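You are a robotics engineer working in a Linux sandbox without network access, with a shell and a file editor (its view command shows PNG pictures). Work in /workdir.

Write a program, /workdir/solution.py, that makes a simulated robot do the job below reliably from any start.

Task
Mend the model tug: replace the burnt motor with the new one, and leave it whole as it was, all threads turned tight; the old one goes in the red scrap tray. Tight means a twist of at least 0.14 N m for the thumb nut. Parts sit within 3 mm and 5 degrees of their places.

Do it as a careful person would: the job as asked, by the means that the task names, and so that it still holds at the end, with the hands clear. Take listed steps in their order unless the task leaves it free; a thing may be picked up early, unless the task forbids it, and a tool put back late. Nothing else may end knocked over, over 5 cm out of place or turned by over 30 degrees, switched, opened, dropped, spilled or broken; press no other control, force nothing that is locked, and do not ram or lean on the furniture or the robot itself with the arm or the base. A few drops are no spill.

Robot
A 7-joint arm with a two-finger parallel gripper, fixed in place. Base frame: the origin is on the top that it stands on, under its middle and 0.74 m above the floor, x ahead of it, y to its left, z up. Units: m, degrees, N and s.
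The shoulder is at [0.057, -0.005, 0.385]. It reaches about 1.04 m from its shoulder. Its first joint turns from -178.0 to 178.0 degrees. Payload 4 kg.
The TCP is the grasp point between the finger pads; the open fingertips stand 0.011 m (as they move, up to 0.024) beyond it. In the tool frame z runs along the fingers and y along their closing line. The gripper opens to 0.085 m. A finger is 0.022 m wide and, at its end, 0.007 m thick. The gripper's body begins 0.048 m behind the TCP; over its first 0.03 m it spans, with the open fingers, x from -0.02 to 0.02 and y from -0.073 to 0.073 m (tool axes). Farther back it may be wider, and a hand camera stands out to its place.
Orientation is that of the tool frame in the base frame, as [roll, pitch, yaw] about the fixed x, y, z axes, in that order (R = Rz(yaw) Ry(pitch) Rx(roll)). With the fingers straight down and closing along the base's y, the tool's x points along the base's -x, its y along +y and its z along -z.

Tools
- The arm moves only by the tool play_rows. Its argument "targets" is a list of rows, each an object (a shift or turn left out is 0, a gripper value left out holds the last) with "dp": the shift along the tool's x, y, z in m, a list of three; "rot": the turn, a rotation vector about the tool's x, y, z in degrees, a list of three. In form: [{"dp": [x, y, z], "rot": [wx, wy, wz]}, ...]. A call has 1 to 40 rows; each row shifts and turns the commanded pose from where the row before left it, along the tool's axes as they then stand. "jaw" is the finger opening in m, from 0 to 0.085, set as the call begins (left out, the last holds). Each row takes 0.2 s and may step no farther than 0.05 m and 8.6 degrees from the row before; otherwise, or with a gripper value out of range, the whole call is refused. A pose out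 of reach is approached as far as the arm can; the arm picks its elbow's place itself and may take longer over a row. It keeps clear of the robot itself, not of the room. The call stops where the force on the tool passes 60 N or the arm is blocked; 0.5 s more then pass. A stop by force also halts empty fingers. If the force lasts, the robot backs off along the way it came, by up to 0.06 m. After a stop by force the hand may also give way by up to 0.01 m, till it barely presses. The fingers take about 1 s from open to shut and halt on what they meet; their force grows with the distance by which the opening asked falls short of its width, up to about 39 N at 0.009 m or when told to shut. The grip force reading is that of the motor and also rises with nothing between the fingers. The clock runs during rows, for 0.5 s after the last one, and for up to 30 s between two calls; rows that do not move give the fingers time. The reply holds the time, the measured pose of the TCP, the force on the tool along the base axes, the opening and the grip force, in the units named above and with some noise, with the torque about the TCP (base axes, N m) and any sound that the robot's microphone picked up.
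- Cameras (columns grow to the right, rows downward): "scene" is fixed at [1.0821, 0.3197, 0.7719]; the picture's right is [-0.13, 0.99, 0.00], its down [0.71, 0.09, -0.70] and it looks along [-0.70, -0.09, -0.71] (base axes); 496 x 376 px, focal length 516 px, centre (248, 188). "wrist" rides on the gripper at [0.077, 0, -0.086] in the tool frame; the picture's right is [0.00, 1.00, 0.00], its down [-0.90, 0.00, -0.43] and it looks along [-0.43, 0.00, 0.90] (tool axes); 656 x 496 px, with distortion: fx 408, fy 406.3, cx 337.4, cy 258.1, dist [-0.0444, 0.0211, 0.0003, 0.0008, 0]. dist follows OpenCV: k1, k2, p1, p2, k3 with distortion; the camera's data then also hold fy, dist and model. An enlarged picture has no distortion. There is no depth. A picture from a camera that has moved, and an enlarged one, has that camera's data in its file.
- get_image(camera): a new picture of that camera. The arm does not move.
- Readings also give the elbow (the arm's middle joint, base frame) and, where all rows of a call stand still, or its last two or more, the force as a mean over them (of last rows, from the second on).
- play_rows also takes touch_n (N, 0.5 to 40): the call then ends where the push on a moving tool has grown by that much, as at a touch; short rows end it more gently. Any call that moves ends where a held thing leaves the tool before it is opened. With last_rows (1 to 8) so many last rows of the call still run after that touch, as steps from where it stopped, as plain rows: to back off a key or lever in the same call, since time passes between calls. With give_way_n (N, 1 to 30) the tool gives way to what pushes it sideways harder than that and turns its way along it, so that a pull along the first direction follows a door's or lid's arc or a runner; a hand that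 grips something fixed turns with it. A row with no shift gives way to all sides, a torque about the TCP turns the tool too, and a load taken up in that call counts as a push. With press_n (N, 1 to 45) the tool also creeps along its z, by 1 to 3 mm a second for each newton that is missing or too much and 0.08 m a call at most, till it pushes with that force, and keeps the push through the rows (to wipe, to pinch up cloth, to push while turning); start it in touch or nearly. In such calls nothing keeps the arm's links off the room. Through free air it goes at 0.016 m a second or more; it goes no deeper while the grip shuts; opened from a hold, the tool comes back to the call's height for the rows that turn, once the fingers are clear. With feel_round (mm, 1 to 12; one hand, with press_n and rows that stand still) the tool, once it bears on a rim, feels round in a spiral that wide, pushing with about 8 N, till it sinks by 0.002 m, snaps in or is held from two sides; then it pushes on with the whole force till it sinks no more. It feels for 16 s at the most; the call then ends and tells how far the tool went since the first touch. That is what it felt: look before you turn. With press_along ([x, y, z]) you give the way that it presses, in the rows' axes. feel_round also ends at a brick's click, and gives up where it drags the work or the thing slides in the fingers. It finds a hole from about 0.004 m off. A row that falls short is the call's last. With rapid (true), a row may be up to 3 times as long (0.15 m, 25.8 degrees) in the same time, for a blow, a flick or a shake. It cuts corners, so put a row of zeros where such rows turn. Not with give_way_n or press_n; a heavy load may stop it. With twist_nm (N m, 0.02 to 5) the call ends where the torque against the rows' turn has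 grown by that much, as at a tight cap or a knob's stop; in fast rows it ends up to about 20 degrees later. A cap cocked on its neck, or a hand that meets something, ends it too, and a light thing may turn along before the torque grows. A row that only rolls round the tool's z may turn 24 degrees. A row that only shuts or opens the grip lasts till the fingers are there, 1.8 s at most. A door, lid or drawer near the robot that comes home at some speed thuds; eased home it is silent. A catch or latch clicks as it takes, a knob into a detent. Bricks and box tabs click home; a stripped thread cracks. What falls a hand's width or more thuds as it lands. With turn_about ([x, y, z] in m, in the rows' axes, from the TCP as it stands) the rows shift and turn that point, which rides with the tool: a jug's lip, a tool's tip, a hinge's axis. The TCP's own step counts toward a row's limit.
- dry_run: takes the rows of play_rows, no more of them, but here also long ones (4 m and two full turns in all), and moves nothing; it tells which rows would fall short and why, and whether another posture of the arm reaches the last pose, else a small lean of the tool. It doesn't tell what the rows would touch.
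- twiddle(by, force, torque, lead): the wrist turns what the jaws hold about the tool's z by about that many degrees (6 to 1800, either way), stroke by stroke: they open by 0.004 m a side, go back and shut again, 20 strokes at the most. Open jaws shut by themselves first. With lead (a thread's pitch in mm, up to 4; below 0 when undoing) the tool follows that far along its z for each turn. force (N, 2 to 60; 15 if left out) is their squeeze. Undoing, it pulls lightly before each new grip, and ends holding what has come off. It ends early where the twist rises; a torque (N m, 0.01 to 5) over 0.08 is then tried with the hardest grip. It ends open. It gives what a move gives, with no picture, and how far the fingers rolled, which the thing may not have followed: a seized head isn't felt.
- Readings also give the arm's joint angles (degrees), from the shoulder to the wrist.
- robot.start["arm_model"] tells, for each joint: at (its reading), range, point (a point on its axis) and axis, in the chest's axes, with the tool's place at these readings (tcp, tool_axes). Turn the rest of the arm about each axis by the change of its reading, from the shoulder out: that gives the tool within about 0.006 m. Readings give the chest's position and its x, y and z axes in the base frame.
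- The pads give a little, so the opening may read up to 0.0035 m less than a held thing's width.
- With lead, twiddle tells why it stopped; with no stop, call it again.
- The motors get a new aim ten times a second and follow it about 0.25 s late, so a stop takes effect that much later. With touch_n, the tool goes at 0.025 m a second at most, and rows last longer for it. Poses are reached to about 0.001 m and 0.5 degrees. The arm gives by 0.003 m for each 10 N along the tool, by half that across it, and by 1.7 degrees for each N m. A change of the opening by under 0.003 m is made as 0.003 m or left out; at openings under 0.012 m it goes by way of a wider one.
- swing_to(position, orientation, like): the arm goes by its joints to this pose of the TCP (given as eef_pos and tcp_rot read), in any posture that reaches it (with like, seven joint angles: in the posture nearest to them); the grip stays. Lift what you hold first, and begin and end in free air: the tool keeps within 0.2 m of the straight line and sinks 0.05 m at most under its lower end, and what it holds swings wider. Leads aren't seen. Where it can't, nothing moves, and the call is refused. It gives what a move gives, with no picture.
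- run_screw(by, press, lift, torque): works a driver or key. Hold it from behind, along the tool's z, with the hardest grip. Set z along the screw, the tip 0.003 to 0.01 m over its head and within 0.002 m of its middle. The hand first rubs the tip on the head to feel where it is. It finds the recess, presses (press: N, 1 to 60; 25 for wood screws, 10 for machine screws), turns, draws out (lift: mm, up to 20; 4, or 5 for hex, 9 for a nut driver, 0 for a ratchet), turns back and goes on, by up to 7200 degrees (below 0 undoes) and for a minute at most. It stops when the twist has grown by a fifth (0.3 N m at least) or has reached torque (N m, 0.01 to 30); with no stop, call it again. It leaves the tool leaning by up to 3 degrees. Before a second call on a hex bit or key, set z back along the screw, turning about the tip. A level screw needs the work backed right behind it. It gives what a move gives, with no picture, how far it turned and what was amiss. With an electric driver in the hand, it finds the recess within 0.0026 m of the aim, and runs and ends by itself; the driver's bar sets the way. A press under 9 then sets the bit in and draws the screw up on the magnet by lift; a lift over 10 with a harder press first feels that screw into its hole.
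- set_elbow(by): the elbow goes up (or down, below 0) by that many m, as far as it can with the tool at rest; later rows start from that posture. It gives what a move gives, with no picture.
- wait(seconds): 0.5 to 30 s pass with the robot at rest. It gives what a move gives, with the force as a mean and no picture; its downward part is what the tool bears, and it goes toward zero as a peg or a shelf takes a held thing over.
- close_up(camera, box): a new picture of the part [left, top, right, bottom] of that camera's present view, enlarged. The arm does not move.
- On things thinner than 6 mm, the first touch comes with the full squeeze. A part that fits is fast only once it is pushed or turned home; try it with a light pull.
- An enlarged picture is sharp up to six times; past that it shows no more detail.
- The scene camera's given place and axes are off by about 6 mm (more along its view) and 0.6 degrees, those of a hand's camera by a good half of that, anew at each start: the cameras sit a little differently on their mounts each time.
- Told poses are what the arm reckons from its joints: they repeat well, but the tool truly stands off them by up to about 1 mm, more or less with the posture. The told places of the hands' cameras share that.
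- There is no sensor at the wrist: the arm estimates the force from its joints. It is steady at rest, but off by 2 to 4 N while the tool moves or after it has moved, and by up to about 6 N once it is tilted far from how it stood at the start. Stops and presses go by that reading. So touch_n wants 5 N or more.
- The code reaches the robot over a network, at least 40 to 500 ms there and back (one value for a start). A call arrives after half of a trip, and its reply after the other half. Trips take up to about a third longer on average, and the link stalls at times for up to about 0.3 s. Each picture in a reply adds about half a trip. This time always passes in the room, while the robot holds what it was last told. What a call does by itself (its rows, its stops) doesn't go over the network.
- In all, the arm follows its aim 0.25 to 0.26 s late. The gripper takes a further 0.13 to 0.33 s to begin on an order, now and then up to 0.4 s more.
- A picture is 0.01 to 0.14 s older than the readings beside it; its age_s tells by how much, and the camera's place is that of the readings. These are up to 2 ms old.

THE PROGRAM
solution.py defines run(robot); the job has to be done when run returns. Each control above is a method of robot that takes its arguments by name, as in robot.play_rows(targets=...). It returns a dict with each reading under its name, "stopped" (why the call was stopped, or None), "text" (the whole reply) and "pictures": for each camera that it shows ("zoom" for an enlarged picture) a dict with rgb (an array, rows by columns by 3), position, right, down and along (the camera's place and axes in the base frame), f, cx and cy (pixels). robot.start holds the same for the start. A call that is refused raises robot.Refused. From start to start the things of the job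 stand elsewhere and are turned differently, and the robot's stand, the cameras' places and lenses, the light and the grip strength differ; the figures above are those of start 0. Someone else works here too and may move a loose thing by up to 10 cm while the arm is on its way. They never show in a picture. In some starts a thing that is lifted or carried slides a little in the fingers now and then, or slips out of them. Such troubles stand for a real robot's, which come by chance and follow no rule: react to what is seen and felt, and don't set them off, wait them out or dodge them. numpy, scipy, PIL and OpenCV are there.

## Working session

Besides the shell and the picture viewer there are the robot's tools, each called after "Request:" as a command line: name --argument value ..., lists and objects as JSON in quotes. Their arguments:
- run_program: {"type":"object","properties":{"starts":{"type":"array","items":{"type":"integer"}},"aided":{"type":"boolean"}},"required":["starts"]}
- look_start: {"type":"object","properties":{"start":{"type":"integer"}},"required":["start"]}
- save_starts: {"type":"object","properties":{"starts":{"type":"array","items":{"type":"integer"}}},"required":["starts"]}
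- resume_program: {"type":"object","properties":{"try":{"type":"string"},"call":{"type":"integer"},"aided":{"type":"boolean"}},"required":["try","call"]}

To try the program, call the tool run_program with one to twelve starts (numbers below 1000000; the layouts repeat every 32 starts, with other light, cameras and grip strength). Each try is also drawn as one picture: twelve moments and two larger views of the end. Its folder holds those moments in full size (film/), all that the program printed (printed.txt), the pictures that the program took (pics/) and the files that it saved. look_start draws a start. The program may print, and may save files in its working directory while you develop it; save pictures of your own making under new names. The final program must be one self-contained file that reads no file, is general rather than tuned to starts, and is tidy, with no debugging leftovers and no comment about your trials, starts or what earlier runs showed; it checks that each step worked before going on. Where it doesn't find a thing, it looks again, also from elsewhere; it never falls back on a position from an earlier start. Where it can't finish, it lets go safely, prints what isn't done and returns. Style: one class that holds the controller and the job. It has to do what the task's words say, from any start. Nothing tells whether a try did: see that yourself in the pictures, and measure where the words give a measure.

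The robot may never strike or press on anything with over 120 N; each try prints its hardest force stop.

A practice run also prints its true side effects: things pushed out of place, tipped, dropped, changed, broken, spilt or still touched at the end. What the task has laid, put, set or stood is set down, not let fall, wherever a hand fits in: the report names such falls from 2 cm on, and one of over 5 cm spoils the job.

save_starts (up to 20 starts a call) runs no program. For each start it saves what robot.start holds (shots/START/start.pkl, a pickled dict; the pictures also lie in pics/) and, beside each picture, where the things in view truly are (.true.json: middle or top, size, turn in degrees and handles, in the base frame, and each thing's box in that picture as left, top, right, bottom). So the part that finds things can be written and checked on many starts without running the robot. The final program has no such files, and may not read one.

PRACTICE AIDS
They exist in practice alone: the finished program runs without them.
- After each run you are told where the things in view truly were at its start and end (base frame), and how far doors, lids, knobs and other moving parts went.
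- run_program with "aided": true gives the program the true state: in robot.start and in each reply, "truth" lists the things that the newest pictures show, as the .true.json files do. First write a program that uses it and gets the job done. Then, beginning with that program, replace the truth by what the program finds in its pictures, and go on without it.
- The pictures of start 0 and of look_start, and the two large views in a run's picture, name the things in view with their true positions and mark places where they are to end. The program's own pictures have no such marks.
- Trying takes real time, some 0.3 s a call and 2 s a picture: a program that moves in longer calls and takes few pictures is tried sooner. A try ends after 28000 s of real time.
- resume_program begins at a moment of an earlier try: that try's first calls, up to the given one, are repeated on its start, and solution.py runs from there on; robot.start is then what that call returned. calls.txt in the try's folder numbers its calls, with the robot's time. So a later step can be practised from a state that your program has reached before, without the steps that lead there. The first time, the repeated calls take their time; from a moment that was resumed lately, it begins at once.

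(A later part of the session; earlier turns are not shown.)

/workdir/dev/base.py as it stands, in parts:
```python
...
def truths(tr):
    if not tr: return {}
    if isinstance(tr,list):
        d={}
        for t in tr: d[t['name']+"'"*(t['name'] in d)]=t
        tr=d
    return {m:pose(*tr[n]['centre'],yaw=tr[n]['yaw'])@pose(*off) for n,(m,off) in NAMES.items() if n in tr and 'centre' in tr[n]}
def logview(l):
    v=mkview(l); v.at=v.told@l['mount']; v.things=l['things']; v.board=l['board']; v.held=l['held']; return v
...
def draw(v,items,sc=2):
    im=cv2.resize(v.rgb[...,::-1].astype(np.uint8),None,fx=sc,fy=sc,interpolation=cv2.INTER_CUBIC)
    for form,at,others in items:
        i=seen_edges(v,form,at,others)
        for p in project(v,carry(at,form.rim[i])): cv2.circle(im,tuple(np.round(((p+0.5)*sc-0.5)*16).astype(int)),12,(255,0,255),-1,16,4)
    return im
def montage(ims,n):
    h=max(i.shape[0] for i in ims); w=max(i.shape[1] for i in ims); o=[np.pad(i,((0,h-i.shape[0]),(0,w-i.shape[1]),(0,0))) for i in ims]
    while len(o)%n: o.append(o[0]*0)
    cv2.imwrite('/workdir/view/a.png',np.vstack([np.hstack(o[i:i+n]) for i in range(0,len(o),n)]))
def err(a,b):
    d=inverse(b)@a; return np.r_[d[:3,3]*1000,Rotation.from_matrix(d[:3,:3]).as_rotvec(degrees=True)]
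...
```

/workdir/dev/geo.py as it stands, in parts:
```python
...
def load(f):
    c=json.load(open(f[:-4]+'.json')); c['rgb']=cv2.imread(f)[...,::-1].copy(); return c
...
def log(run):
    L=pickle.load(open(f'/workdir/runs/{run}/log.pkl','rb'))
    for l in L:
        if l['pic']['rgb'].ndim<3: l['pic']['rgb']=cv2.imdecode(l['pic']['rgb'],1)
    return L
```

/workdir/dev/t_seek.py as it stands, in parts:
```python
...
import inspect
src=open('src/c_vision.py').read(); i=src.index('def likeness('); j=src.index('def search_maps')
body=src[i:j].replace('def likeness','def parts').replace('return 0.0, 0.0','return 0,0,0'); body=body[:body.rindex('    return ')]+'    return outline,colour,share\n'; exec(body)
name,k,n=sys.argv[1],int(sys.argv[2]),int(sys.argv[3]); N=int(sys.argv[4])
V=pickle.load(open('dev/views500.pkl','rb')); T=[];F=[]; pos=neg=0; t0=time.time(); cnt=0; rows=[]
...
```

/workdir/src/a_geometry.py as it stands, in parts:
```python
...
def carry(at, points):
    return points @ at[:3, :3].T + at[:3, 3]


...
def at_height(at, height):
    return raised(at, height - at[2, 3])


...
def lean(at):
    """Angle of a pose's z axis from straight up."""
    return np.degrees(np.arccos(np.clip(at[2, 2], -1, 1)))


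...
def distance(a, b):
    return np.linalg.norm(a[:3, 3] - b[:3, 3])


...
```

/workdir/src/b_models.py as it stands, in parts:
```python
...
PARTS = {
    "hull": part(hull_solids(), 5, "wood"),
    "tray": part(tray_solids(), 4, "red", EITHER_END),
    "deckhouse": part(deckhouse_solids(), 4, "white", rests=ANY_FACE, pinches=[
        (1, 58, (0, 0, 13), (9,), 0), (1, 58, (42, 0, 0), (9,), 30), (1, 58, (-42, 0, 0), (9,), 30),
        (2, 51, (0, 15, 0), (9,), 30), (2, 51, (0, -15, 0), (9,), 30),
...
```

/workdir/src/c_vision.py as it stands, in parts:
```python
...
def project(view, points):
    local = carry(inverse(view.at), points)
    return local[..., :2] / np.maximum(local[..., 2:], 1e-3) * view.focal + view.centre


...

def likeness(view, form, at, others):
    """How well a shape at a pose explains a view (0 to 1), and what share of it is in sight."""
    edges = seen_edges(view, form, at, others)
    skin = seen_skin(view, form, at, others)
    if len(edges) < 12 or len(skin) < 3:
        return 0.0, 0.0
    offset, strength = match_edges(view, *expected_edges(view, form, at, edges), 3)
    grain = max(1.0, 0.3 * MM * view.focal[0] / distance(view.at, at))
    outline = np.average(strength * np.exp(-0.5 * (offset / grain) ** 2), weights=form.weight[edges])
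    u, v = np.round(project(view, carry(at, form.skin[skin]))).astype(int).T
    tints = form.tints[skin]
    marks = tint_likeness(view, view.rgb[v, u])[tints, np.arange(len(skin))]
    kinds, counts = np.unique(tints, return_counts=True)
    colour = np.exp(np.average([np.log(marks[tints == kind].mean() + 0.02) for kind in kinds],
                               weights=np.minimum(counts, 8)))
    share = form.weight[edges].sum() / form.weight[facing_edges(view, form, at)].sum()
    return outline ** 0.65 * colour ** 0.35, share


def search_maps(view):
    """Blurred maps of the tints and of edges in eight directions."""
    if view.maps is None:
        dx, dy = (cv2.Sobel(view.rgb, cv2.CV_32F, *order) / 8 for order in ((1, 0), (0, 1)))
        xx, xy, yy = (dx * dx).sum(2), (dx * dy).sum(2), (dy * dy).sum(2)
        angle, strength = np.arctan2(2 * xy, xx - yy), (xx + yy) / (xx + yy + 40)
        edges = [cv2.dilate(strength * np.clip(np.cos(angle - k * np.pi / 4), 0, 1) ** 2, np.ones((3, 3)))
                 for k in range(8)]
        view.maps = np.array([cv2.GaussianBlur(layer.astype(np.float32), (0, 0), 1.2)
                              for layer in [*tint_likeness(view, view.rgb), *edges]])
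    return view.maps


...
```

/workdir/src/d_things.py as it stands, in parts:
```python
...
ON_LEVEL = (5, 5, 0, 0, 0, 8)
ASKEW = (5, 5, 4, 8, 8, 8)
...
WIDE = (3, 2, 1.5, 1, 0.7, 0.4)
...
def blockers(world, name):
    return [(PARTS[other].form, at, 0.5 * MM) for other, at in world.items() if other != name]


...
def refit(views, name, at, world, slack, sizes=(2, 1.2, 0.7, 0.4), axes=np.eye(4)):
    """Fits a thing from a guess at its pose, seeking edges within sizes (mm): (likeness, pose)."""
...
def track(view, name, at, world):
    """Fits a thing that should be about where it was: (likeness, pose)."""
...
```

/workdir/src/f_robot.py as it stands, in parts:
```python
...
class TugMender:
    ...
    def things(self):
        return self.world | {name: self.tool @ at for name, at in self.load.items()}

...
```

```bash
cd /workdir && echo == 0; grep -B4 -A3 'did not get there' runs/027_start0/detail.txt | cut -c1-250 | head -12; echo == 7;  grep -B2 -A1 'did not get there' runs/027_start7/detail.txt | cut -c1-250 | head -6; grep DROP runs/027_start*/detail.txt | cut -c1-120; echo == 3; grep -B8 -A1 'not on its stud' runs/027_start3/detail.txt | cut -c1-200 | head -12
```

```text
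== 0
 327.6 track #31 hull (-2.3 -1.7 -0.0|-0.0 -0.0 0.7)  -> [0.738 (-1.5 -1.3 -0.0|-0.0 -0.0 0.9)]  
 327.6 see_nut aft nut -> 0.003758  
 341.6 track #32 hull (-1.5 -1.3 -0.0|-0.0 -0.0 0.9)  -> [0.7931 (-2.1 -2.1 -0.0|-0.0 -0.0 0.6)]  
 341.6 see_nut aft nut -> 0.00504  
 343.7 unscrew aft nut !! InterruptedError('the arm did not get there')
 345.8 travel (-41.9 -14.9 167.3|-180.0 0.0 -112.9) 0.033 -> None j7 -53 pred -97 
 345.8 track #33 hull (-2.1 -2.1 -0.0|-0.0 -0.0 0.6)  -> [0.7711 (-1.8 -1.8 -0.0|-0.0 -0.0 0.6)]  
 345.8 see_nut aft nut -> 0.005214  
== 7
 917.6 seek [#99] wheelhouse  [. (-0.0 0.0 0.0|0.0 0.0 -0.0)] -> [[0.2325 (-158.5 -227.6 32.8|-90.8 90.0 0.0)] [0.2325 (-158.5 -227.6 32.8|-89.2 -90.0 0.0)] [0.1954 (-161.5 -227.7 31.8|90.0 0.0 -177.0)]]  cpu4
 917.6 seek [#100] wheelhouse  [. (-0.0 0.0 0.0|0.0 0.0 -0.0)] -> [[0.2086 (-155.7 -227.6 32.8|-85.2 -90.0 0.0)] [0.2086 (-155.7 -227.6 32.8|-94.8 90.0 0.0)] [0.1921 (-162.2 -227.6 31.8|90.0 0.0 -179.1)]]  cpu4
 930.7 travel (-431.5 302.1 148.6|-137.6 -29.5 -158.6) 0.085 !! InterruptedError('the arm did not get there')
 930.7 locate wheelhouse !! InterruptedError('the arm did not get there')
 942.1 travel (18.9 -149.2 238.9|180.0 0.0 -17.2) 0.085 -> None j7 -3 pred 0 
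runs/027_start0/detail.txt: 406.9 DROP clamp (-45.8 -44.4 133.6|-0.1 0.1 0.6)
runs/027_start0/detail.txt: 557.7 DROP new motor (-40.8 43.4 132.5|0.1 0.2 56.2)
runs/027_start0/detail.txt: 853.7 DROP aft nut (-64.1 -9.9 129.9|-0.1 -0.0 -74.4)
runs/027_start1/detail.txt: 237.1 DROP fore nut (59.6 7.9 139.1|-0.1 -0.0 -51.4)
runs/027_start2/detail.txt: 268.2 DROP fore nut (40.5 12.6 138.9|0.0 -0.1 -0.2)
runs/027_start2/detail.txt: 570.1 DROP new motor (-71.9 47.7 135.9|-0.2 -0.1 57.5)
runs/027_start2/detail.txt: 714.9 DROP clamp (-166.8 -113.0 130.4|0.1 0.0 -0.0)
runs/027_start3/detail.txt: 250.7 DROP fore nut (57.1 8.0 138.5|-0.3 0.2 -59.9)
runs/027_start4/detail.txt: 399.6 DROP aft nut (-41.3 -13.4 138.9|0.1 0.0 -0.1)
runs/027_start5/detail.txt: 353.7 DROP aft nut (-56.0 -6.0 141.3|0.3 0.1 -64.3)
runs/027_start5/detail.txt: 501.1 DROP clamp (-15.5 19.9 132.0|0.2 0.1 0.5)
runs/027_start7/detail.txt: 112.4 DROP deckhouse (2.9 -28.0 157.5|0.0 0.1 -3.0)
runs/027_start8/detail.txt: 258.3 DROP fore nut (39.2 13.7 133.7|-0.0 0.1 0.1)
== 3
 122.2 track #14 wheelhouse (33.6 -149.3 78.5|-0.0 -0.0 -15.1)  -> [0.8415 (33.1 -149.2 78.2|-0.8 0.9 -14.6)]  
 122.2 track #14 funnel (-28.2 -132.7 81.0|-0.0 -0.0 -15.1)  -> [0.8706 (-28.2 -132.4 81.0|-0.0 -0.0 -15.1)]  
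 122.2 put deckhouse None (0.0 -140.0 35.5|0.0 0.0 -15.0) -> None  
 122.2 bring deckhouse aside -> None  
 122.2 bring wheelhouse seat -> None  
 122.2 bring funnel seat -> None  
 125.2 travel (40.0 12.1 167.3|180.0 0.0 2.1) 0.033 -> None j7 0 pred 5 
 125.2 track #15 hull (-0.1 -1.3 -0.0|0.0 -0.0 -0.1)  -> [0.5452 (-0.1 2.5 -0.0|-0.0 -0.0 0.3)]  
 125.2 see_nut fore nut !! InterruptedError('the fore nut is not on its stud')
 125.2 unscrew fore nut !! InterruptedError('the fore nut is not on its stud')
 128.4 travel (39.9 15.7 280.0|180.0 0.0 -2.3) 0.085 -> None j7 -2 pred 1 
```

```bash
cd /workdir && head -3 runs/027_start0/calls.txt | cut -c1-200; awk '$0 ~ / 3(3[6-9]|4[0-5])\./' runs/027_start0/calls.txt | cut -c1-220 | head; echo; grep -A70 'DROP' runs/027_start4/detail.txt | grep -v "travel\|take_up\|lift \|lower\|locate" | cut -c1-190 | head -42
```

```text
1 0.1 s get_image
2 9.6 s play_rows
3 10.6 s play_rows
173 336.8 s play_rows
174 341.6 s play_rows
175 341.7 s get_image
176 342.9 s play_rows
177 343.7 s play_rows
178 344.5 s play_rows
179 345.8 s play_rows
180 345.9 s get_image

 399.6 DROP aft nut (-41.3 -13.4 138.9|0.1 0.0 -0.1)
 409.2 put aft nut hull (-596.6 138.0 79.0|0.0 0.0 -74.5) !! InterruptedError('the aft nut slipped out of the fingers')
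 416.6 seek [#33] aft nut  [. (0.0 0.0 0.0|0.0 0.0 0.0)] -> [[0.7676 (-86.0 -5.2 79.1|-0.0 -0.0 0.5)] [0.7177 (-87.3 -4.9 79.1|-180.0 -0.0 0.5)] [0.6394 (-86.9 -7.6 83.0|90.0 0.0 -166.2)]]  
 431.7 seek [#34 #35] aft nut  [. (-86.0 -5.2 79.1|-0.0 -0.0 0.5)] -> [[0.6366 (-87.3 -4.6 79.1|180.0 0.0 0.5)] [0.3997 (-87.5 -3.8 83.0|90.0 0.0 93.5)] [0.3817 (-89.3 -5.6 80.7|94.3 -0.1 13
 431.7 seek [#35 #34] aft nut  [. (-86.0 -5.2 79.1|-0.0 -0.0 0.5)] -> [[0.6376 (-87.3 -4.6 79.1|180.0 0.0 0.5)] [0.423 (-87.4 -3.0 83.0|90.0 0.0 -7.0)] [0.3224 (-66.8 -5.6 83.0|90.0 0.0 -89.
 431.7 track #35 hull (-0.4 -0.4 0.0|0.0 0.0 0.0)  -> [0.7469 (0.0 -0.6 0.0|0.0 0.0 0.2)]  
 431.7 track #35 clamp (-0.4 -0.4 99.0|0.0 0.0 0.0)  -> [0.793 (0.9 -0.8 99.0|0.0 0.0 -0.6)]  
 431.7 track #35 new motor (-223.8 -29.7 19.9|-0.0 -0.0 24.4)  -> [0.7372 (-223.9 -29.3 19.9|-0.0 -0.0 24.4)]  
 431.7 plan aft nut aside mat -> [grip w21 c7 None (-150.0 -100.0 17.1|180.0 0.0 0.0)]  
 440.1 track #36 hull (-0.4 -0.4 0.0|0.0 0.0 0.0)  -> [0.7922 (-0.2 -0.2 0.0|0.0 0.0 0.3)]  
 440.1 track #36 aft nut (-87.0 -4.8 79.1|180.0 0.0 0.8)  -> [0.6763 (-87.4 -4.3 79.1|180.0 0.0 0.8)]  
 451.1 track #37 aft nut (-87.4 -4.3 79.1|180.0 0.0 0.8)  -> [0.5477 (-87.3 -4.1 79.1|180.0 0.0 0.8)]  
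 453.9 pick aft nut grip w21 c7 -> None  
 459.0 track_held #38 aft nut (-151.0 -99.6 42.0|180.0 0.0 -0.2)  -> [0.6734 (-151.0 -99.5 42.0|-180.0 -0.0 -0.2)]  
 466.4 track #39 aft nut (-150.0 -100.0 17.1|180.0 0.0 0.0)  -> [0.7153 (-150.2 -100.2 17.1|-180.0 0.0 0.0)]  
 466.4 put aft nut None (-150.0 -100.0 17.1|180.0 0.0 0.0) -> None  
 466.4 plan aft nut aside mat -> [grip w21 c11 None (-150.0 -100.0 21.0|90.0 0.0 -135.0)]  
 475.6 track #40 aft nut (-150.2 -100.2 17.1|-180.0 0.0 0.0)  -> [0.7638 (-149.9 -100.5 17.1|-180.0 0.0 0.0)]  
 486.5 track #41 aft nut (-149.9 -100.5 17.1|-180.0 0.0 0.0)  -> [0.7297 (-149.5 -100.6 17.1|-180.0 0.0 0.0)]  
 489.3 pick aft nut grip w21 c11 -> None  
 496.0 track_held #42 aft nut (-149.9 -100.4 45.5|89.9 0.1 -134.9)  -> [0.5903 (-149.5 -99.0 45.9|91.6 0.1 -134.9)]  
 503.5 track #43 aft nut (-150.0 -100.0 21.0|90.0 0.0 -135.0)  -> [0.5126 (-152.2 -103.3 21.0|90.0 0.0 -134.6)]  
 503.5 put aft nut None (-150.0 -100.0 21.0|90.0 0.0 -135.0) -> None  
 503.5 plan aft nut aside mat -> [grip w21 c0 None (-150.0 -100.0 21.0|90.0 0.0 -135.0)]  
 507.8 track #44 aft nut (-152.2 -103.3 21.0|90.0 0.0 -134.6)  -> [0.4897 (-152.6 -102.5 21.0|90.0 0.0 -134.9)]  
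 518.9 track #45 aft nut (-152.6 -102.5 21.0|90.0 0.0 -134.9)  -> [0.4757 (-152.4 -102.6 21.0|90.0 -0.0 -135.1)]  
 521.5 pick aft nut grip w21 c0 -> None  
 525.0 track_held #46 aft nut (-149.3 -100.2 46.8|90.0 -0.0 -135.0)  -> [0.568 (-150.5 -99.4 44.6|89.9 -0.0 -135.1)]  
 532.5 track #47 aft nut (-150.0 -100.0 21.0|90.0 0.0 -135.0)  -> [0.4777 (-149.3 -100.5 21.0|90.0 0.0 -135.7)]  
 532.5 put aft nut None (-150.0 -100.0 21.0|90.0 0.0 -135.0) -> None  
 532.5 plan aft nut aside mat -> [grip w21 c0 None (-150.0 -100.0 21.0|90.0 0.0 -135.0)]  
 536.3 track #48 aft nut (-149.3 -100.5 21.0|90.0 0.0 -135.7)  -> [0.488 (-148.9 -100.5 21.0|90.0 0.0 -134.6)]  
 544.2 track #49 aft nut (-148.9 -100.5 21.0|90.0 0.0 -134.6)  -> [0.4994 (-149.0 -100.0 21.0|90.0 0.0 -134.8)]  
 546.9 pick aft nut grip w21 c0 -> None  
 550.4 track_held #50 aft nut (-149.4 -99.0 45.7|90.0 0.0 -135.3)  -> [0.5773 (-150.1 -98.4 43.8|90.1 0.0 -135.3)]  
 557.8 track #51 aft nut (-150.0 -100.0 21.0|90.0 0.0 -135.0)  -> [0.4897 (-149.1 -100.9 21.0|90.0 -0.0 -135.3)]  
 557.8 put aft nut None (-150.0 -100.0 21.0|90.0 0.0 -135.0) -> None  
 557.8 plan aft nut aside mat -> [grip w21 c0 None (-150.0 -100.0 21.0|90.0 0.0 -135.0)]  
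```

```bash
cd /workdir && cat > /tmp/t.py <<'E'
exec(open('/workdir/dev/base.py').read())
L=geo.log('027_start3'); ims=[]
for i in (13,14,15,16):
    v=logview(L[i]); print(i,{k:err(v.things[k],a).round(1) for k,a in v.truth.items() if k in('hull','clamp')})
v=logview(L[15]); W=v.things; o=blockers(W,'hull'); f=PARTS['hull'].form
for at in (W['hull'],v.truth['hull'],track(v,'hull',W['hull'],W)[1]):
    s,a=refit([v],'hull',at,W,ON_LEVEL,WIDE); print(round(s,2),err(a,v.truth['hull']).round(1),likeness(v,f,at,o))
ims=[draw(v,[(f,v.truth['hull'],o)],1),draw(v,[(f,a,o)],1)]
L=geo.log('027_start5'); v=logview(L[-1]); print(err(v.things['clamp'],v.board)); ims.append(draw(v,[(PARTS['clamp'].form,v.things['clamp'],blockers(v.things,'clamp'))],1))
L=geo.log('027_start8'); v=logview(L[-3]); ims.append(draw(v,[],1))
montage(ims,2)
E
python /tmp/t.py
```

```text
13 {'hull': array([-0.3, -2. , -0. ,  0. , -0. ,  0.4])}
14 {'hull': array([-0.3, -2. , -0. ,  0. , -0. ,  0.4]), 'clamp': array([-0.3, -2. , -0. ,  0. , -0. ,  0.4])}
15 {'hull': array([-0.3, -2. , -0. ,  0. , -0. ,  0.4]), 'clamp': array([-0.3, -2. , -0. ,  0. , -0. ,  0.4])}
16 {'hull': array([-0.3,  1.8, -0. ,  0. , -0. ,  0.8]), 'clamp': array([-0.3,  1.8, -0. ,  0. , -0. ,  0.8])}
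0.52 [-0.3 -0.9 -0.   0.  -0.  -0.8] (np.float64(0.3080289480477752), np.float64(0.2971725331794576))
0.71 [-0.3 -0.4  0.  -0.   0.   0.4] (np.float64(0.5991049351442204), np.float64(0.3058280438545874))
0.55 [-0.3  1.8 -0.  -0.  -0.   0.8] (np.float64(0.5452331076333009), np.float64(0.31159838430467396))Traceback (most recent call last):
  File "/tmp/t.py", line 9, in <module>
    L=geo.log('027_start5'); v=logview(L[-1]); print(err(v.things['clamp'],v.board)); ims.append(draw(v,[(PARTS['clamp'].form,v.things['clamp'],blockers(v.things,'clamp'))],1))
                                                         ~~~~~~~~^^^^^^^^^
KeyError: 'clamp'
```

View /workdir/view/a.png

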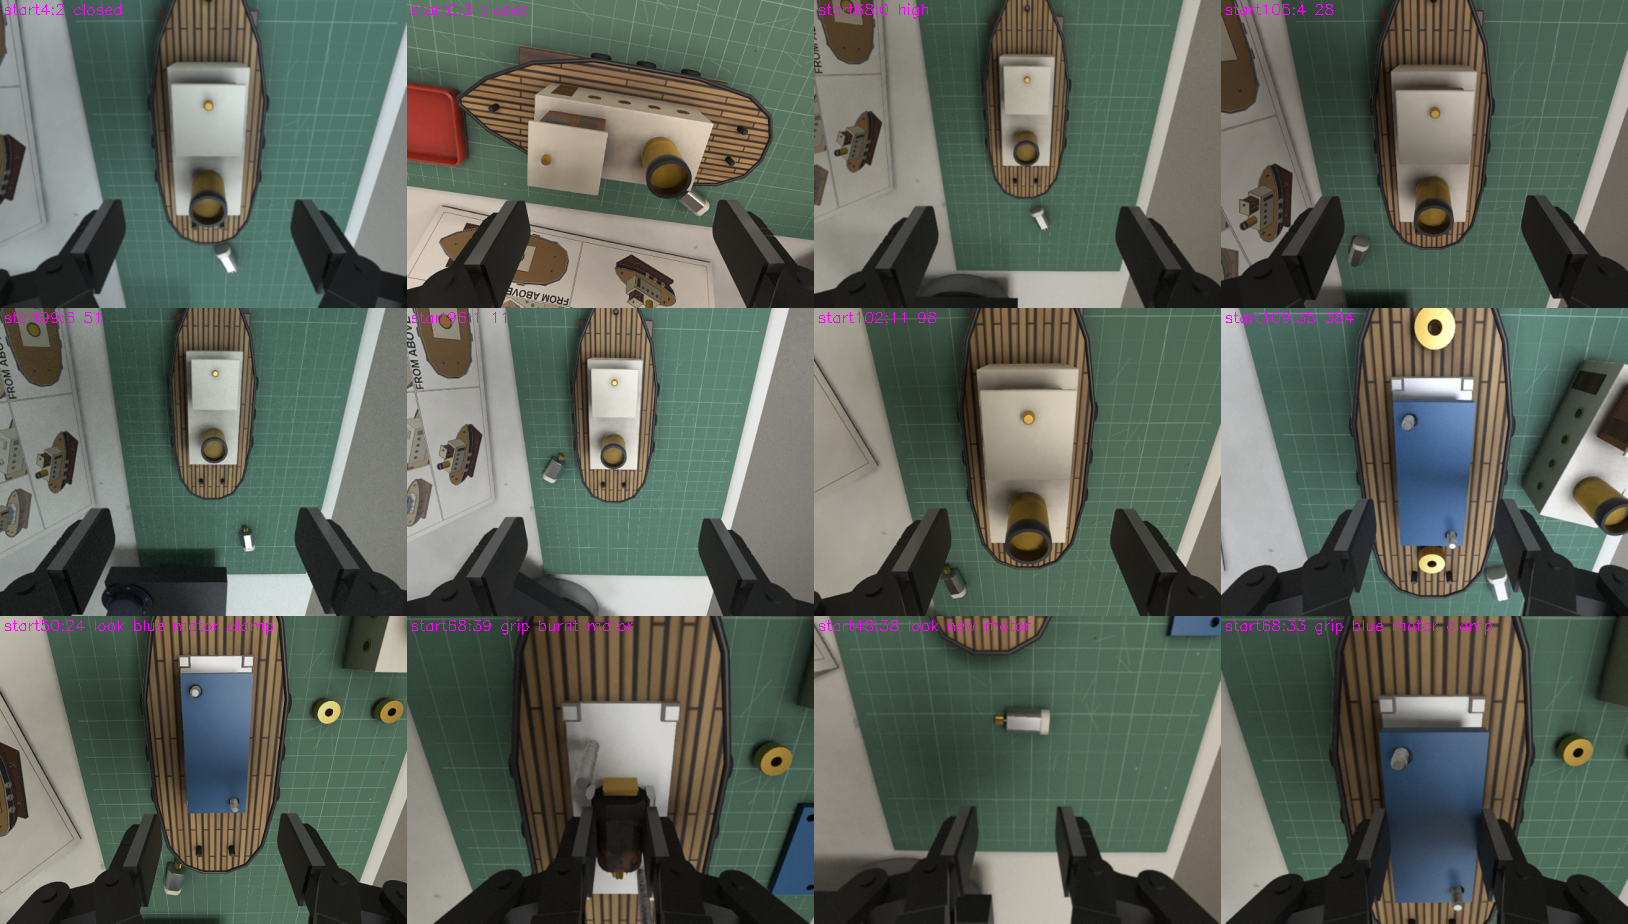

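```bash
cd /workdir && grep "hull\|calib" runs/027_start3/detail.txt | head -6 | cut -c1-200; grep -A14 DROP runs/027_start5/detail.txt | tail -12 | grep seek | cut -c1-220; cat > /tmp/t.py <<'E'
exec(open('/workdir/dev/base.py').read())
L=geo.log('027_start3'); 
v=logview(L[15]); W=v.things; o=blockers(W,'hull'); f=PARTS['hull'].form
ims=[draw(v,[(f,track(v,'hull',W['hull'],W)[1],o)],1)]
L=geo.log('027_start5'); ims+=[draw(logview(L[i]),[],1) for i in (-1,-3)]
L=geo.log('027_start8'); ims.append(draw(logview(L[-3]),[],1))
L=geo.log('027_start4'); ims+=[draw(logview(L[i]),[],1) for i in (44,46)]
montage([cv2.resize(i,None,fx=.8,fy=.8,interpolation=cv2.INTER_AREA) for i in ims],3)
E
python /tmp/t.py; cat dev/t_track.py
```

```text
  28.8 calibrate [#1 #2 #3 #4] (-2.1 0.3 0.0|0.0 0.0 0.4) -> [(-512.1 87.0 4.8|0.4 0.3 -89.9) (-1.5 -2.3 0.0|0.0 0.0 0.9) 0.5842]  cpu3
  98.6 track #11 hull (0.0 0.0 0.0|0.0 0.0 0.0)  -> [0.7189 (-0.1 -1.3 -0.0|0.0 -0.0 -0.1)]  
 125.2 track #15 hull (-0.1 -1.3 -0.0|0.0 -0.0 -0.1)  -> [0.5452 (-0.1 2.5 -0.0|-0.0 -0.0 0.3)]  
 138.9 track #17 hull (-0.1 2.5 -0.0|-0.0 -0.0 0.3)  -> [0.6494 (0.1 -0.6 0.0|-0.0 -0.0 -0.1)]  
 144.4 track #19 hull (0.1 -0.6 0.0|-0.0 -0.0 -0.1)  -> [0.7879 (-0.5 -0.1 0.0|-0.0 -0.0 -0.1)]  
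 150.1 track #20 hull (-0.5 -0.1 0.0|-0.0 -0.0 -0.1)  -> [0.6829 (0.6 -0.6 -0.0|-0.0 -0.0 0.1)]  
 512.3 seek [#55] clamp  [. (0.0 0.0 0.0|0.0 0.0 0.0)] -> [[0.6586 (0.3 88.7 14.1|-0.0 0.0 21.1)] [0.5629 (0.3 88.5 14.1|180.0 0.0 20.7)] [0.5028 (-2.1 94.9 14.1|-0.0 0.0 21.5)]]  cpu7
 531.6 seek [#56 #57] clamp  [. (0.3 88.7 14.1|-0.0 0.0 21.1)] -> [[0.555 (-1.3 87.8 14.1|-0.0 0.0 20.5)] [0.4862 (-1.3 87.7 14.1|180.0 0.0 20.5)] [0.4401 (4.3 89.8 14.1|-0.0 -0.0 20.5)]]  cpu6
 531.6 seek [#57 #56] clamp  [. (0.3 88.7 14.1|-0.0 0.0 21.1)] -> [[0.4365 (-2.2 90.3 14.1|-0.0 0.0 20.5)] [0.313 (-7.2 103.3 14.0|0.0 -0.0 -0.1)] [0.2232 (11.0 80.7 32.0|90.0 0.0 -159.6)]]  cpu8
exec(open('/workdir/dev/base.py').read())
MO=pickle.load(open('/workdir/dev/mounts.pkl','rb'))
TAG={'tug deckhouse':'deckhouse','thumb nut':'fore nut','blue motor clamp':'clamp','new motor':'new motor','burnt motor':'burnt motor'}
out={}
for run in sys.argv[1:]:
    L=geo.log(run); W={}; H=at_height(truths(L[0]['truth'])['deckhouse'],0); G=None
    for i,l in enumerate(L):
        W.update(truths(l['truth'])); W.setdefault('hull',H)
        if 'dist' not in l['pic']: continue
        v=mkview(l); v.at=v.told@MO[run]
        k,_,n=l['tag'].partition(' '); n=TAG.get(n)
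        w=dict(W)
        if n=='fore nut' and 'aft nut' in v.truth and distance(w['aft nut'],v.tool)<distance(w['fore nut'],v.tool): n='aft nut'
        if 'nut' in str(n) and 'aft nut' not in v.truth: w.pop('aft nut',None)
        if distance(at_height(v.tool,0),H)<0.06 and i>4:
            t=time.time(); sc,at=track(v,'hull',w['hull'],w); out.setdefault('hull '+k+' '+str(n)[-5:],[]).append(np.r_[sc,err(at,w['hull']),time.time()-t])
        if n and n in v.truth:
            if k in('pre','look','grip'):
                t=time.time(); sc,at=track(v,n,w[n],w); out.setdefault(k+' '+n[-5:],[]).append(np.r_[sc,err(at,w[n]),time.time()-t])
                if k=='grip': G=inverse(v.tool)@at
            if k in('grip','over','low','set') and G is not None:
                t=time.time(); sc,at=track_held(v,n,v.tool@G,w); s2,a2=refit([v],n,v.tool@G,w,BETWEEN_PADS,WIDE,v.tool)
                d=inverse(v.tool)@at; d2=inverse(v.tool)@a2
                f=lambda d:np.r_[(d[:3,3]-G[:3,3])*1000,Rotation.from_matrix(d[:3,:3]@G[:3,:3].T).as_rotvec(degrees=True)]
                if i>24 or 'nut' not in n:
                    out.setdefault('held '+n[-5:],[]).append(np.r_[sc,f(d),time.time()-t]); out.setdefault('loose '+n[-5:],[]).append(np.r_[s2,f(d2),0])
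for k in sorted(out):
    a=np.array(out[k]); print('%-18s n%3d'%(k,len(a)),'score min %.2f med %.2f'%(a[:,0].min(),np.median(a[:,0])),'mean',a[:,1:7].mean(0).round(1),'max',abs(a[:,1:7]).max(0).round(1),'%.2fs'%a[:,7].mean())
```

View /workdir/view/a.png

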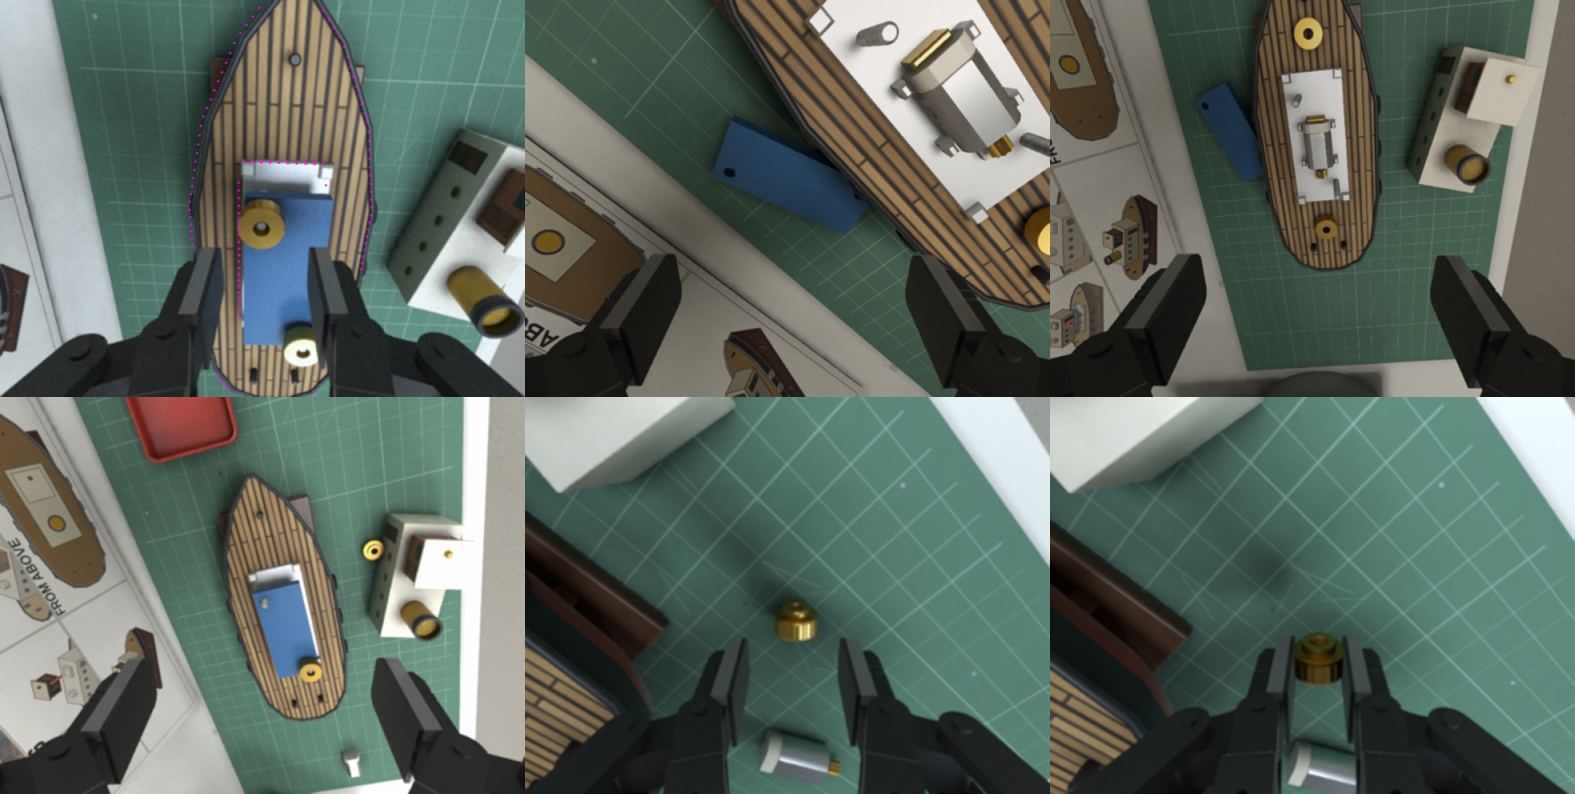

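```bash
cd /workdir && cat > /tmp/t.py <<'E'
exec(open('/workdir/dev/base.py').read())
for s in (36,37,58,41,43,68):
    L=pickle.load(open(f'runs/020_start{s}/log.pkl','rb')); H=at_height(truths(L[0]['truth'])['deckhouse'],0); last={}
    print('==',s); n=0
    for i,l in enumerate(L):
        t=truths(l['truth']); ch=[]
        for k,a in t.items():
            if k in('deckhouse','wheelhouse','funnel') and s in(36,37,58) or ('nut' in k and s in (41,43,68) and a[2,3]<0.1):
                if k not in last or distance(a,last[k])>0.02: ch.append(k[:5]+str((carry(inverse(H),a[:3,3])*1000).round().astype(int))); last[k]=a
        if ch and i and n<9: n+=1; print('  ',i,l['tag'],'o%.0f'%(l['o']*1000),(carry(inverse(H),l['p'])*1000).round().astype(int),*ch)
E
python /tmp/t.py | cut -c1-170; for s in 36 37 58 41 43 68; do grep -h "left the tool" runs/020_start$s/*.txt | head -2 | cut -c1-150; done
```

```text
== 36
   8 over tug deckhouse o58 [ 111 -150  175] deckh[ 110 -150  152] wheel[ 144 -151  194] funne[  80 -151  197]
   9 low tug deckhouse o58 [ 110 -150   86] deckh[ 110 -150   64] wheel[ 144 -151  106] funne[  80 -151  109]
   10 set tug deckhouse o58 [ 113 -151   59] deckh[ 112 -151   36] wheel[ 147 -152   78] funne[  83 -152   81]
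   78 over tug deckhouse o58 [ -1   0 175] deckh[ -1   0 152] wheel[ 33   0 194] funne[-31   0 197]
   81 closed o85 [  0   0 216] deckh[  7 147  36] wheel[-14 202  16] funne[-58 209  13]
== 37
   8 over tug deckhouse o58 [ 109 -151  174] deckh[ 109 -151  150] wheel[ 143 -150  192] funne[  79 -151  196]
   9 low tug deckhouse o58 [ 111 -150   88] deckh[ 110 -149   64] wheel[ 145 -149  106] funne[  81 -150  109]
   10 set tug deckhouse o58 [ 112 -150   59] deckh[ 111 -150   36] wheel[ 145 -150   78] funne[  81 -150   81]
   78 over tug deckhouse o58 [ 11 -18 174] deckh[ 11 -18 150] wheel[ 45 -17 194] funne[-19 -19 196]
   81 closed o85 [  5 -12 188] deckh[  35 -134   34] wheel[  77 -185   26] funne[  34 -192   30]
== 58
   13 over tug deckhouse o58 [ 110 -150  174] deckh[ 110 -150  150] wheel[ 144 -150  194] funne[  80 -150  196]
   14 low tug deckhouse o58 [ 110 -150   88] deckh[ 110 -150   64] wheel[ 144 -150  106] funne[  80 -150  109]
   15 set tug deckhouse o58 [ 111 -150   60] deckh[ 111 -150   36] wheel[ 145 -150   78] funne[  81 -150   81]
   88 over tug deckhouse o58 [ 14 -21 175] deckh[ 15 -21 146] wheel[ 50 -22 188] funne[-14 -22 192]
   91 closed o85 [  7 -13 182] deckh[  2 -13 112] wheel[ 39 -29 150] funne[-10 -75  23]
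== 41
   17 low thumb nut o20 [  10 -111   64] fore [  10 -111   41]
   18 set thumb nut o20 [  11 -111   40] fore [  11 -110   17]
   19 nut at o34 [-40 -13 129] aft n[  11 -110   17]
   22 low thumb nut o20 [  10 -169   65] fore [  10 -169   43]
   23 set thumb nut o20 [  10 -170   40] fore [  10 -170   17]
   66 lost thumb nut o0 [  11 -111  118] aft n[  13 -146   17]
== 43
   17 low thumb nut o20 [  10 -109   64] fore [  10 -109   40]
   18 set thumb nut o20 [  10 -110   40] fore [  10 -110   17]
   19 nut at o33 [-40 -13 129] aft n[  10 -110   17]
   22 low thumb nut o20 [   9 -172   64] fore [   8 -171   41]
   23 set thumb nut o20 [   9 -169   40] fore [   8 -169   17]
   79 run o6 [-40 -13 129] fore [-35 -80  17]
== 68
   17 low thumb nut o20 [  10 -110   65] fore [  11 -110   42]
   18 set thumb nut o20 [  10 -110   39] fore [  12 -110   17]
   19 nut at o33 [-40 -13 129] aft n[  12 -110   17]
   22 low thumb nut o20 [  10 -170   64] fore [  10 -170   42]
   23 lost thumb nut o0 [  11 -173   48] fore [  11 -168   17]
   29 low thumb nut o20 [  10 -170   64] fore [  10 -169   44]
   30 set thumb nut o20 [  10 -170   36] fore [  11 -170   17]
STOP 27.6 [ 0.0045 -0.0051  0.1759] stopped in row 1: the held thing left the tool; the commanded pose is now the measured one 0.044
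STOP 299.4 [-0.0003  0.0005  0.1758] stopped in row 4: the held thing left the tool; the commanded pose is now the measured one 0.0
STOP 377.7 [ 0.0111 -0.1107  0.1182] stopped in row 5: the held thing left the tool; the commanded pose is now the measured one 0.0
STOP 391.6 [ 0.0122 -0.1434  0.0757] stopped in row 3: the held thing left the tool; the commanded pose is now the measured one 0.0
STOP 577.9 [ 0.0077 -0.1684  0.1754] stopped in row 7: the held thing left the tool; the commanded pose is now the measured one 0.0
STOP 274.9 [ 0.0107 -0.1728  0.0481] stopped in row 9: the held thing left the tool; the commanded pose is now the measured one 0.0
```

```bash
cd /workdir && grep "nut" runs/027_start2/detail.txt | grep "plan\|!!\|seek" | grep -v "travel\|#.* #.*\] fore nut.*cpuX" | cut -c1-170 | awk '!/seek/ || (c++%3==1)' | head -30; cat > /tmp/t.py <<'E'
exec(open('/workdir/dev/base.py').read())
src=open('src/c_vision.py').read(); i=src.index('def likeness('); j=src.index('def search_maps')
body=src[i:j].replace('def likeness','def parts').replace('return 0.0, 0.0','return 0,0,0'); body=body[:body.rindex('    return ')]+'    return outline,colour,share\n'; exec(body)
L=geo.log('027_start4'); ims=[]; n='aft nut'; f=PARTS[n].form
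for i in (43,44,45,48,40,41):
    v=logview(L[i]); W=v.things; o=blockers(W,n); s,a=track(v,n,W[n],W); s2,a2=refit([v],n,a,W,ASKEW,WIDE)
    tr=min((t for k,t in v.truth.items() if 'nut' in k),key=lambda t:distance(t,a))
    print(i,np.array([s,*parts(v,f,a,o)]),(a-tr)[:3,3]*1000,'askew',np.array([s2,*parts(v,f,a2,o)]),(a2-tr)[:3,3]*1000,round(lean(a2)))
    c=project(v,a[:3,3]).astype(int); im=draw(v,[(f,a,o)],4); ims.append(im[max(0,c[1]-50)*4:(c[1]+50)*4,(c[0]-50)*4:(c[0]+50)*4])
montage(ims,3)
E
python /tmp/t.py
```

```text
 266.7 plan fore nut aside mat -> [grip w20 c0 hull (-510.8 29.3 79.0|0.0 0.0 -30.1)]  
 277.6 put fore nut hull (-510.8 29.3 79.0|0.0 0.0 -30.1) !! InterruptedError('the fore nut slipped out of the fingers')
 290.5 seek [#24] fore nut  [. (0.0 0.0 0.0|0.0 0.0 -0.0)] -> [[0.6572 (101.0 13.9 79.1|-0.0 -0.0 89.9)] [0.5482 (98.8 15.0 83.0|90.0 0.0 -2.1)] [0.5415 (101.4 13.0 84.8|
 303.4 plan fore nut aside mat -> [grip w21 c0 hull (-510.8 29.3 79.0|0.0 0.0 179.9)]  
 459.4 plan aft nut aside mat -> [grip w20 c0 hull (-511.0 -142.7 79.0|0.0 0.0 -120.1)]  
 792.7 plan fore nut seat mat -> [grip w21 c0 hull (-523.8 -16.6 116.0|0.0 0.0 179.9)]  
 825.3 put fore nut hull (-523.8 -16.6 116.0|0.0 0.0 179.9) !! InterruptedError('the fore nut stops 4 mm short of its place')
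 825.3 plan fore nut seat mat -> [grip w22 c0 hull (-523.8 -16.6 116.0|0.0 0.0 179.9)]  
 830.7 put fore nut hull (-523.8 -16.6 116.0|0.0 0.0 179.9) !! InterruptedError('the fore nut slipped out of the fingers')
 834.9 seek [#77] fore nut  [. (0.0 0.0 0.0|0.0 0.0 -0.0)] -> [[0.6421 (71.9 18.2 83.0|90.0 0.0 -29.0)] [0.642 (70.0 15.0 79.1|-0.0 -0.0 89.9)] [0.6116 (69.9 11.0 83.8|94
 848.9 plan fore nut seat mat -> [grip w21 c9 hull (-523.8 -16.6 116.0|0.0 0.0 179.9)]  
 871.9 pick fore nut grip w21 c9 !! InterruptedError('the fingers did not close on the fore nut')
 876.2 seek [#81] fore nut  [. (0.0 0.0 0.0|0.0 0.0 -0.0)] -> [[0.7422 (70.4 14.4 83.0|90.0 -0.0 167.6)] [0.6631 (72.0 19.5 83.0|90.0 -0.0 -18.9)] [0.541 (73.5 15.8 83.0|
 890.2 plan fore nut seat mat -> [grip w14 c60 None (70.0 110.0 21.0|90.0 0.0 90.0)]  
 931.4 plan fore nut seat mat -> [grip w21 c0 None (70.0 110.0 21.0|90.0 0.0 90.0)]  
 953.8 lift [0. 0. 0.] 14 !! InterruptedError('the fore nut slipped out of the fingers')
 953.8 pick fore nut grip w21 c0 !! InterruptedError('the fore nut slipped out of the fingers')
 959.5 seek [#90] fore nut  [. (0.0 0.0 0.0|0.0 0.0 -0.0)] -> [[0.6199 (71.4 107.3 21.0|90.0 0.0 92.0)] [0.5301 (73.6 107.4 20.7|79.0 0.1 -89.6)] [0.5165 (71.2 108.4 21.0
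 975.0 plan fore nut seat mat -> [grip w21 c0 None (70.0 110.0 21.0|90.0 0.0 90.0)]  
1005.0 plan fore nut seat mat -> [grip w21 c0 None (70.0 110.0 21.0|90.0 0.0 90.0)]  
1028.2 plan fore nut seat mat -> [grip w21 c0 None (70.0 110.0 21.0|90.0 0.0 90.0)]  
1050.1 plan fore nut seat mat -> [grip w21 c0 None (70.0 110.0 21.0|90.0 0.0 90.0)]  
1074.6 plan fore nut seat mat -> [grip w21 c0 None (70.0 110.0 21.0|90.0 0.0 90.0)]  
1099.8 plan fore nut seat mat -> [grip w21 c0 None (70.0 110.0 21.0|90.0 0.0 90.0)]  
1126.0 plan fore nut seat mat -> [grip w21 c0 None (70.0 110.0 21.0|90.0 0.0 90.0)]  
1152.2 plan fore nut seat mat -> [grip w21 c0 None (70.0 110.0 21.0|90.0 0.0 90.0)]  
1178.7 plan fore nut seat mat -> [grip w21 c0 None (70.0 110.0 21.0|90.0 0.0 90.0)]  
1205.2 bring fore nut seat !! RuntimeError('the fore nut would not go to its place')
43 [0.51 0.61 0.37 0.72] [ 0.32 -0.07  1.  ] askew [0.54 0.56 0.49 0.72] [0.07 0.12 0.76] 94
44 [0.49 0.49 0.49 0.67] [-0.09  0.71  1.  ] askew [0.5  0.46 0.57 0.66] [-0.52  1.22 -0.3 ] 94
45 [0.48 0.56 0.35 0.45] [0.18 0.63 1.  ] askew [0.5  0.57 0.39 0.45] [-0.28  1.01  0.15] 89
48 [0.49 0.48 0.5  0.66] [-0.38  0.66  1.  ] askew [0.52 0.48 0.61 0.66] [-1.03  1.4  -1.04] 96
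40 [0.76 0.74 0.8  0.71] [-0.39  0.66  0.1 ] askew [0.78 0.77 0.8  0.71] [-0.37  1.28 -1.49] 180
41 [0.73 0.72 0.74 0.56] [0.02 0.56 0.1 ] askew [0.76 0.76 0.76 0.55] [-0.01  1.43 -1.52] 179
```

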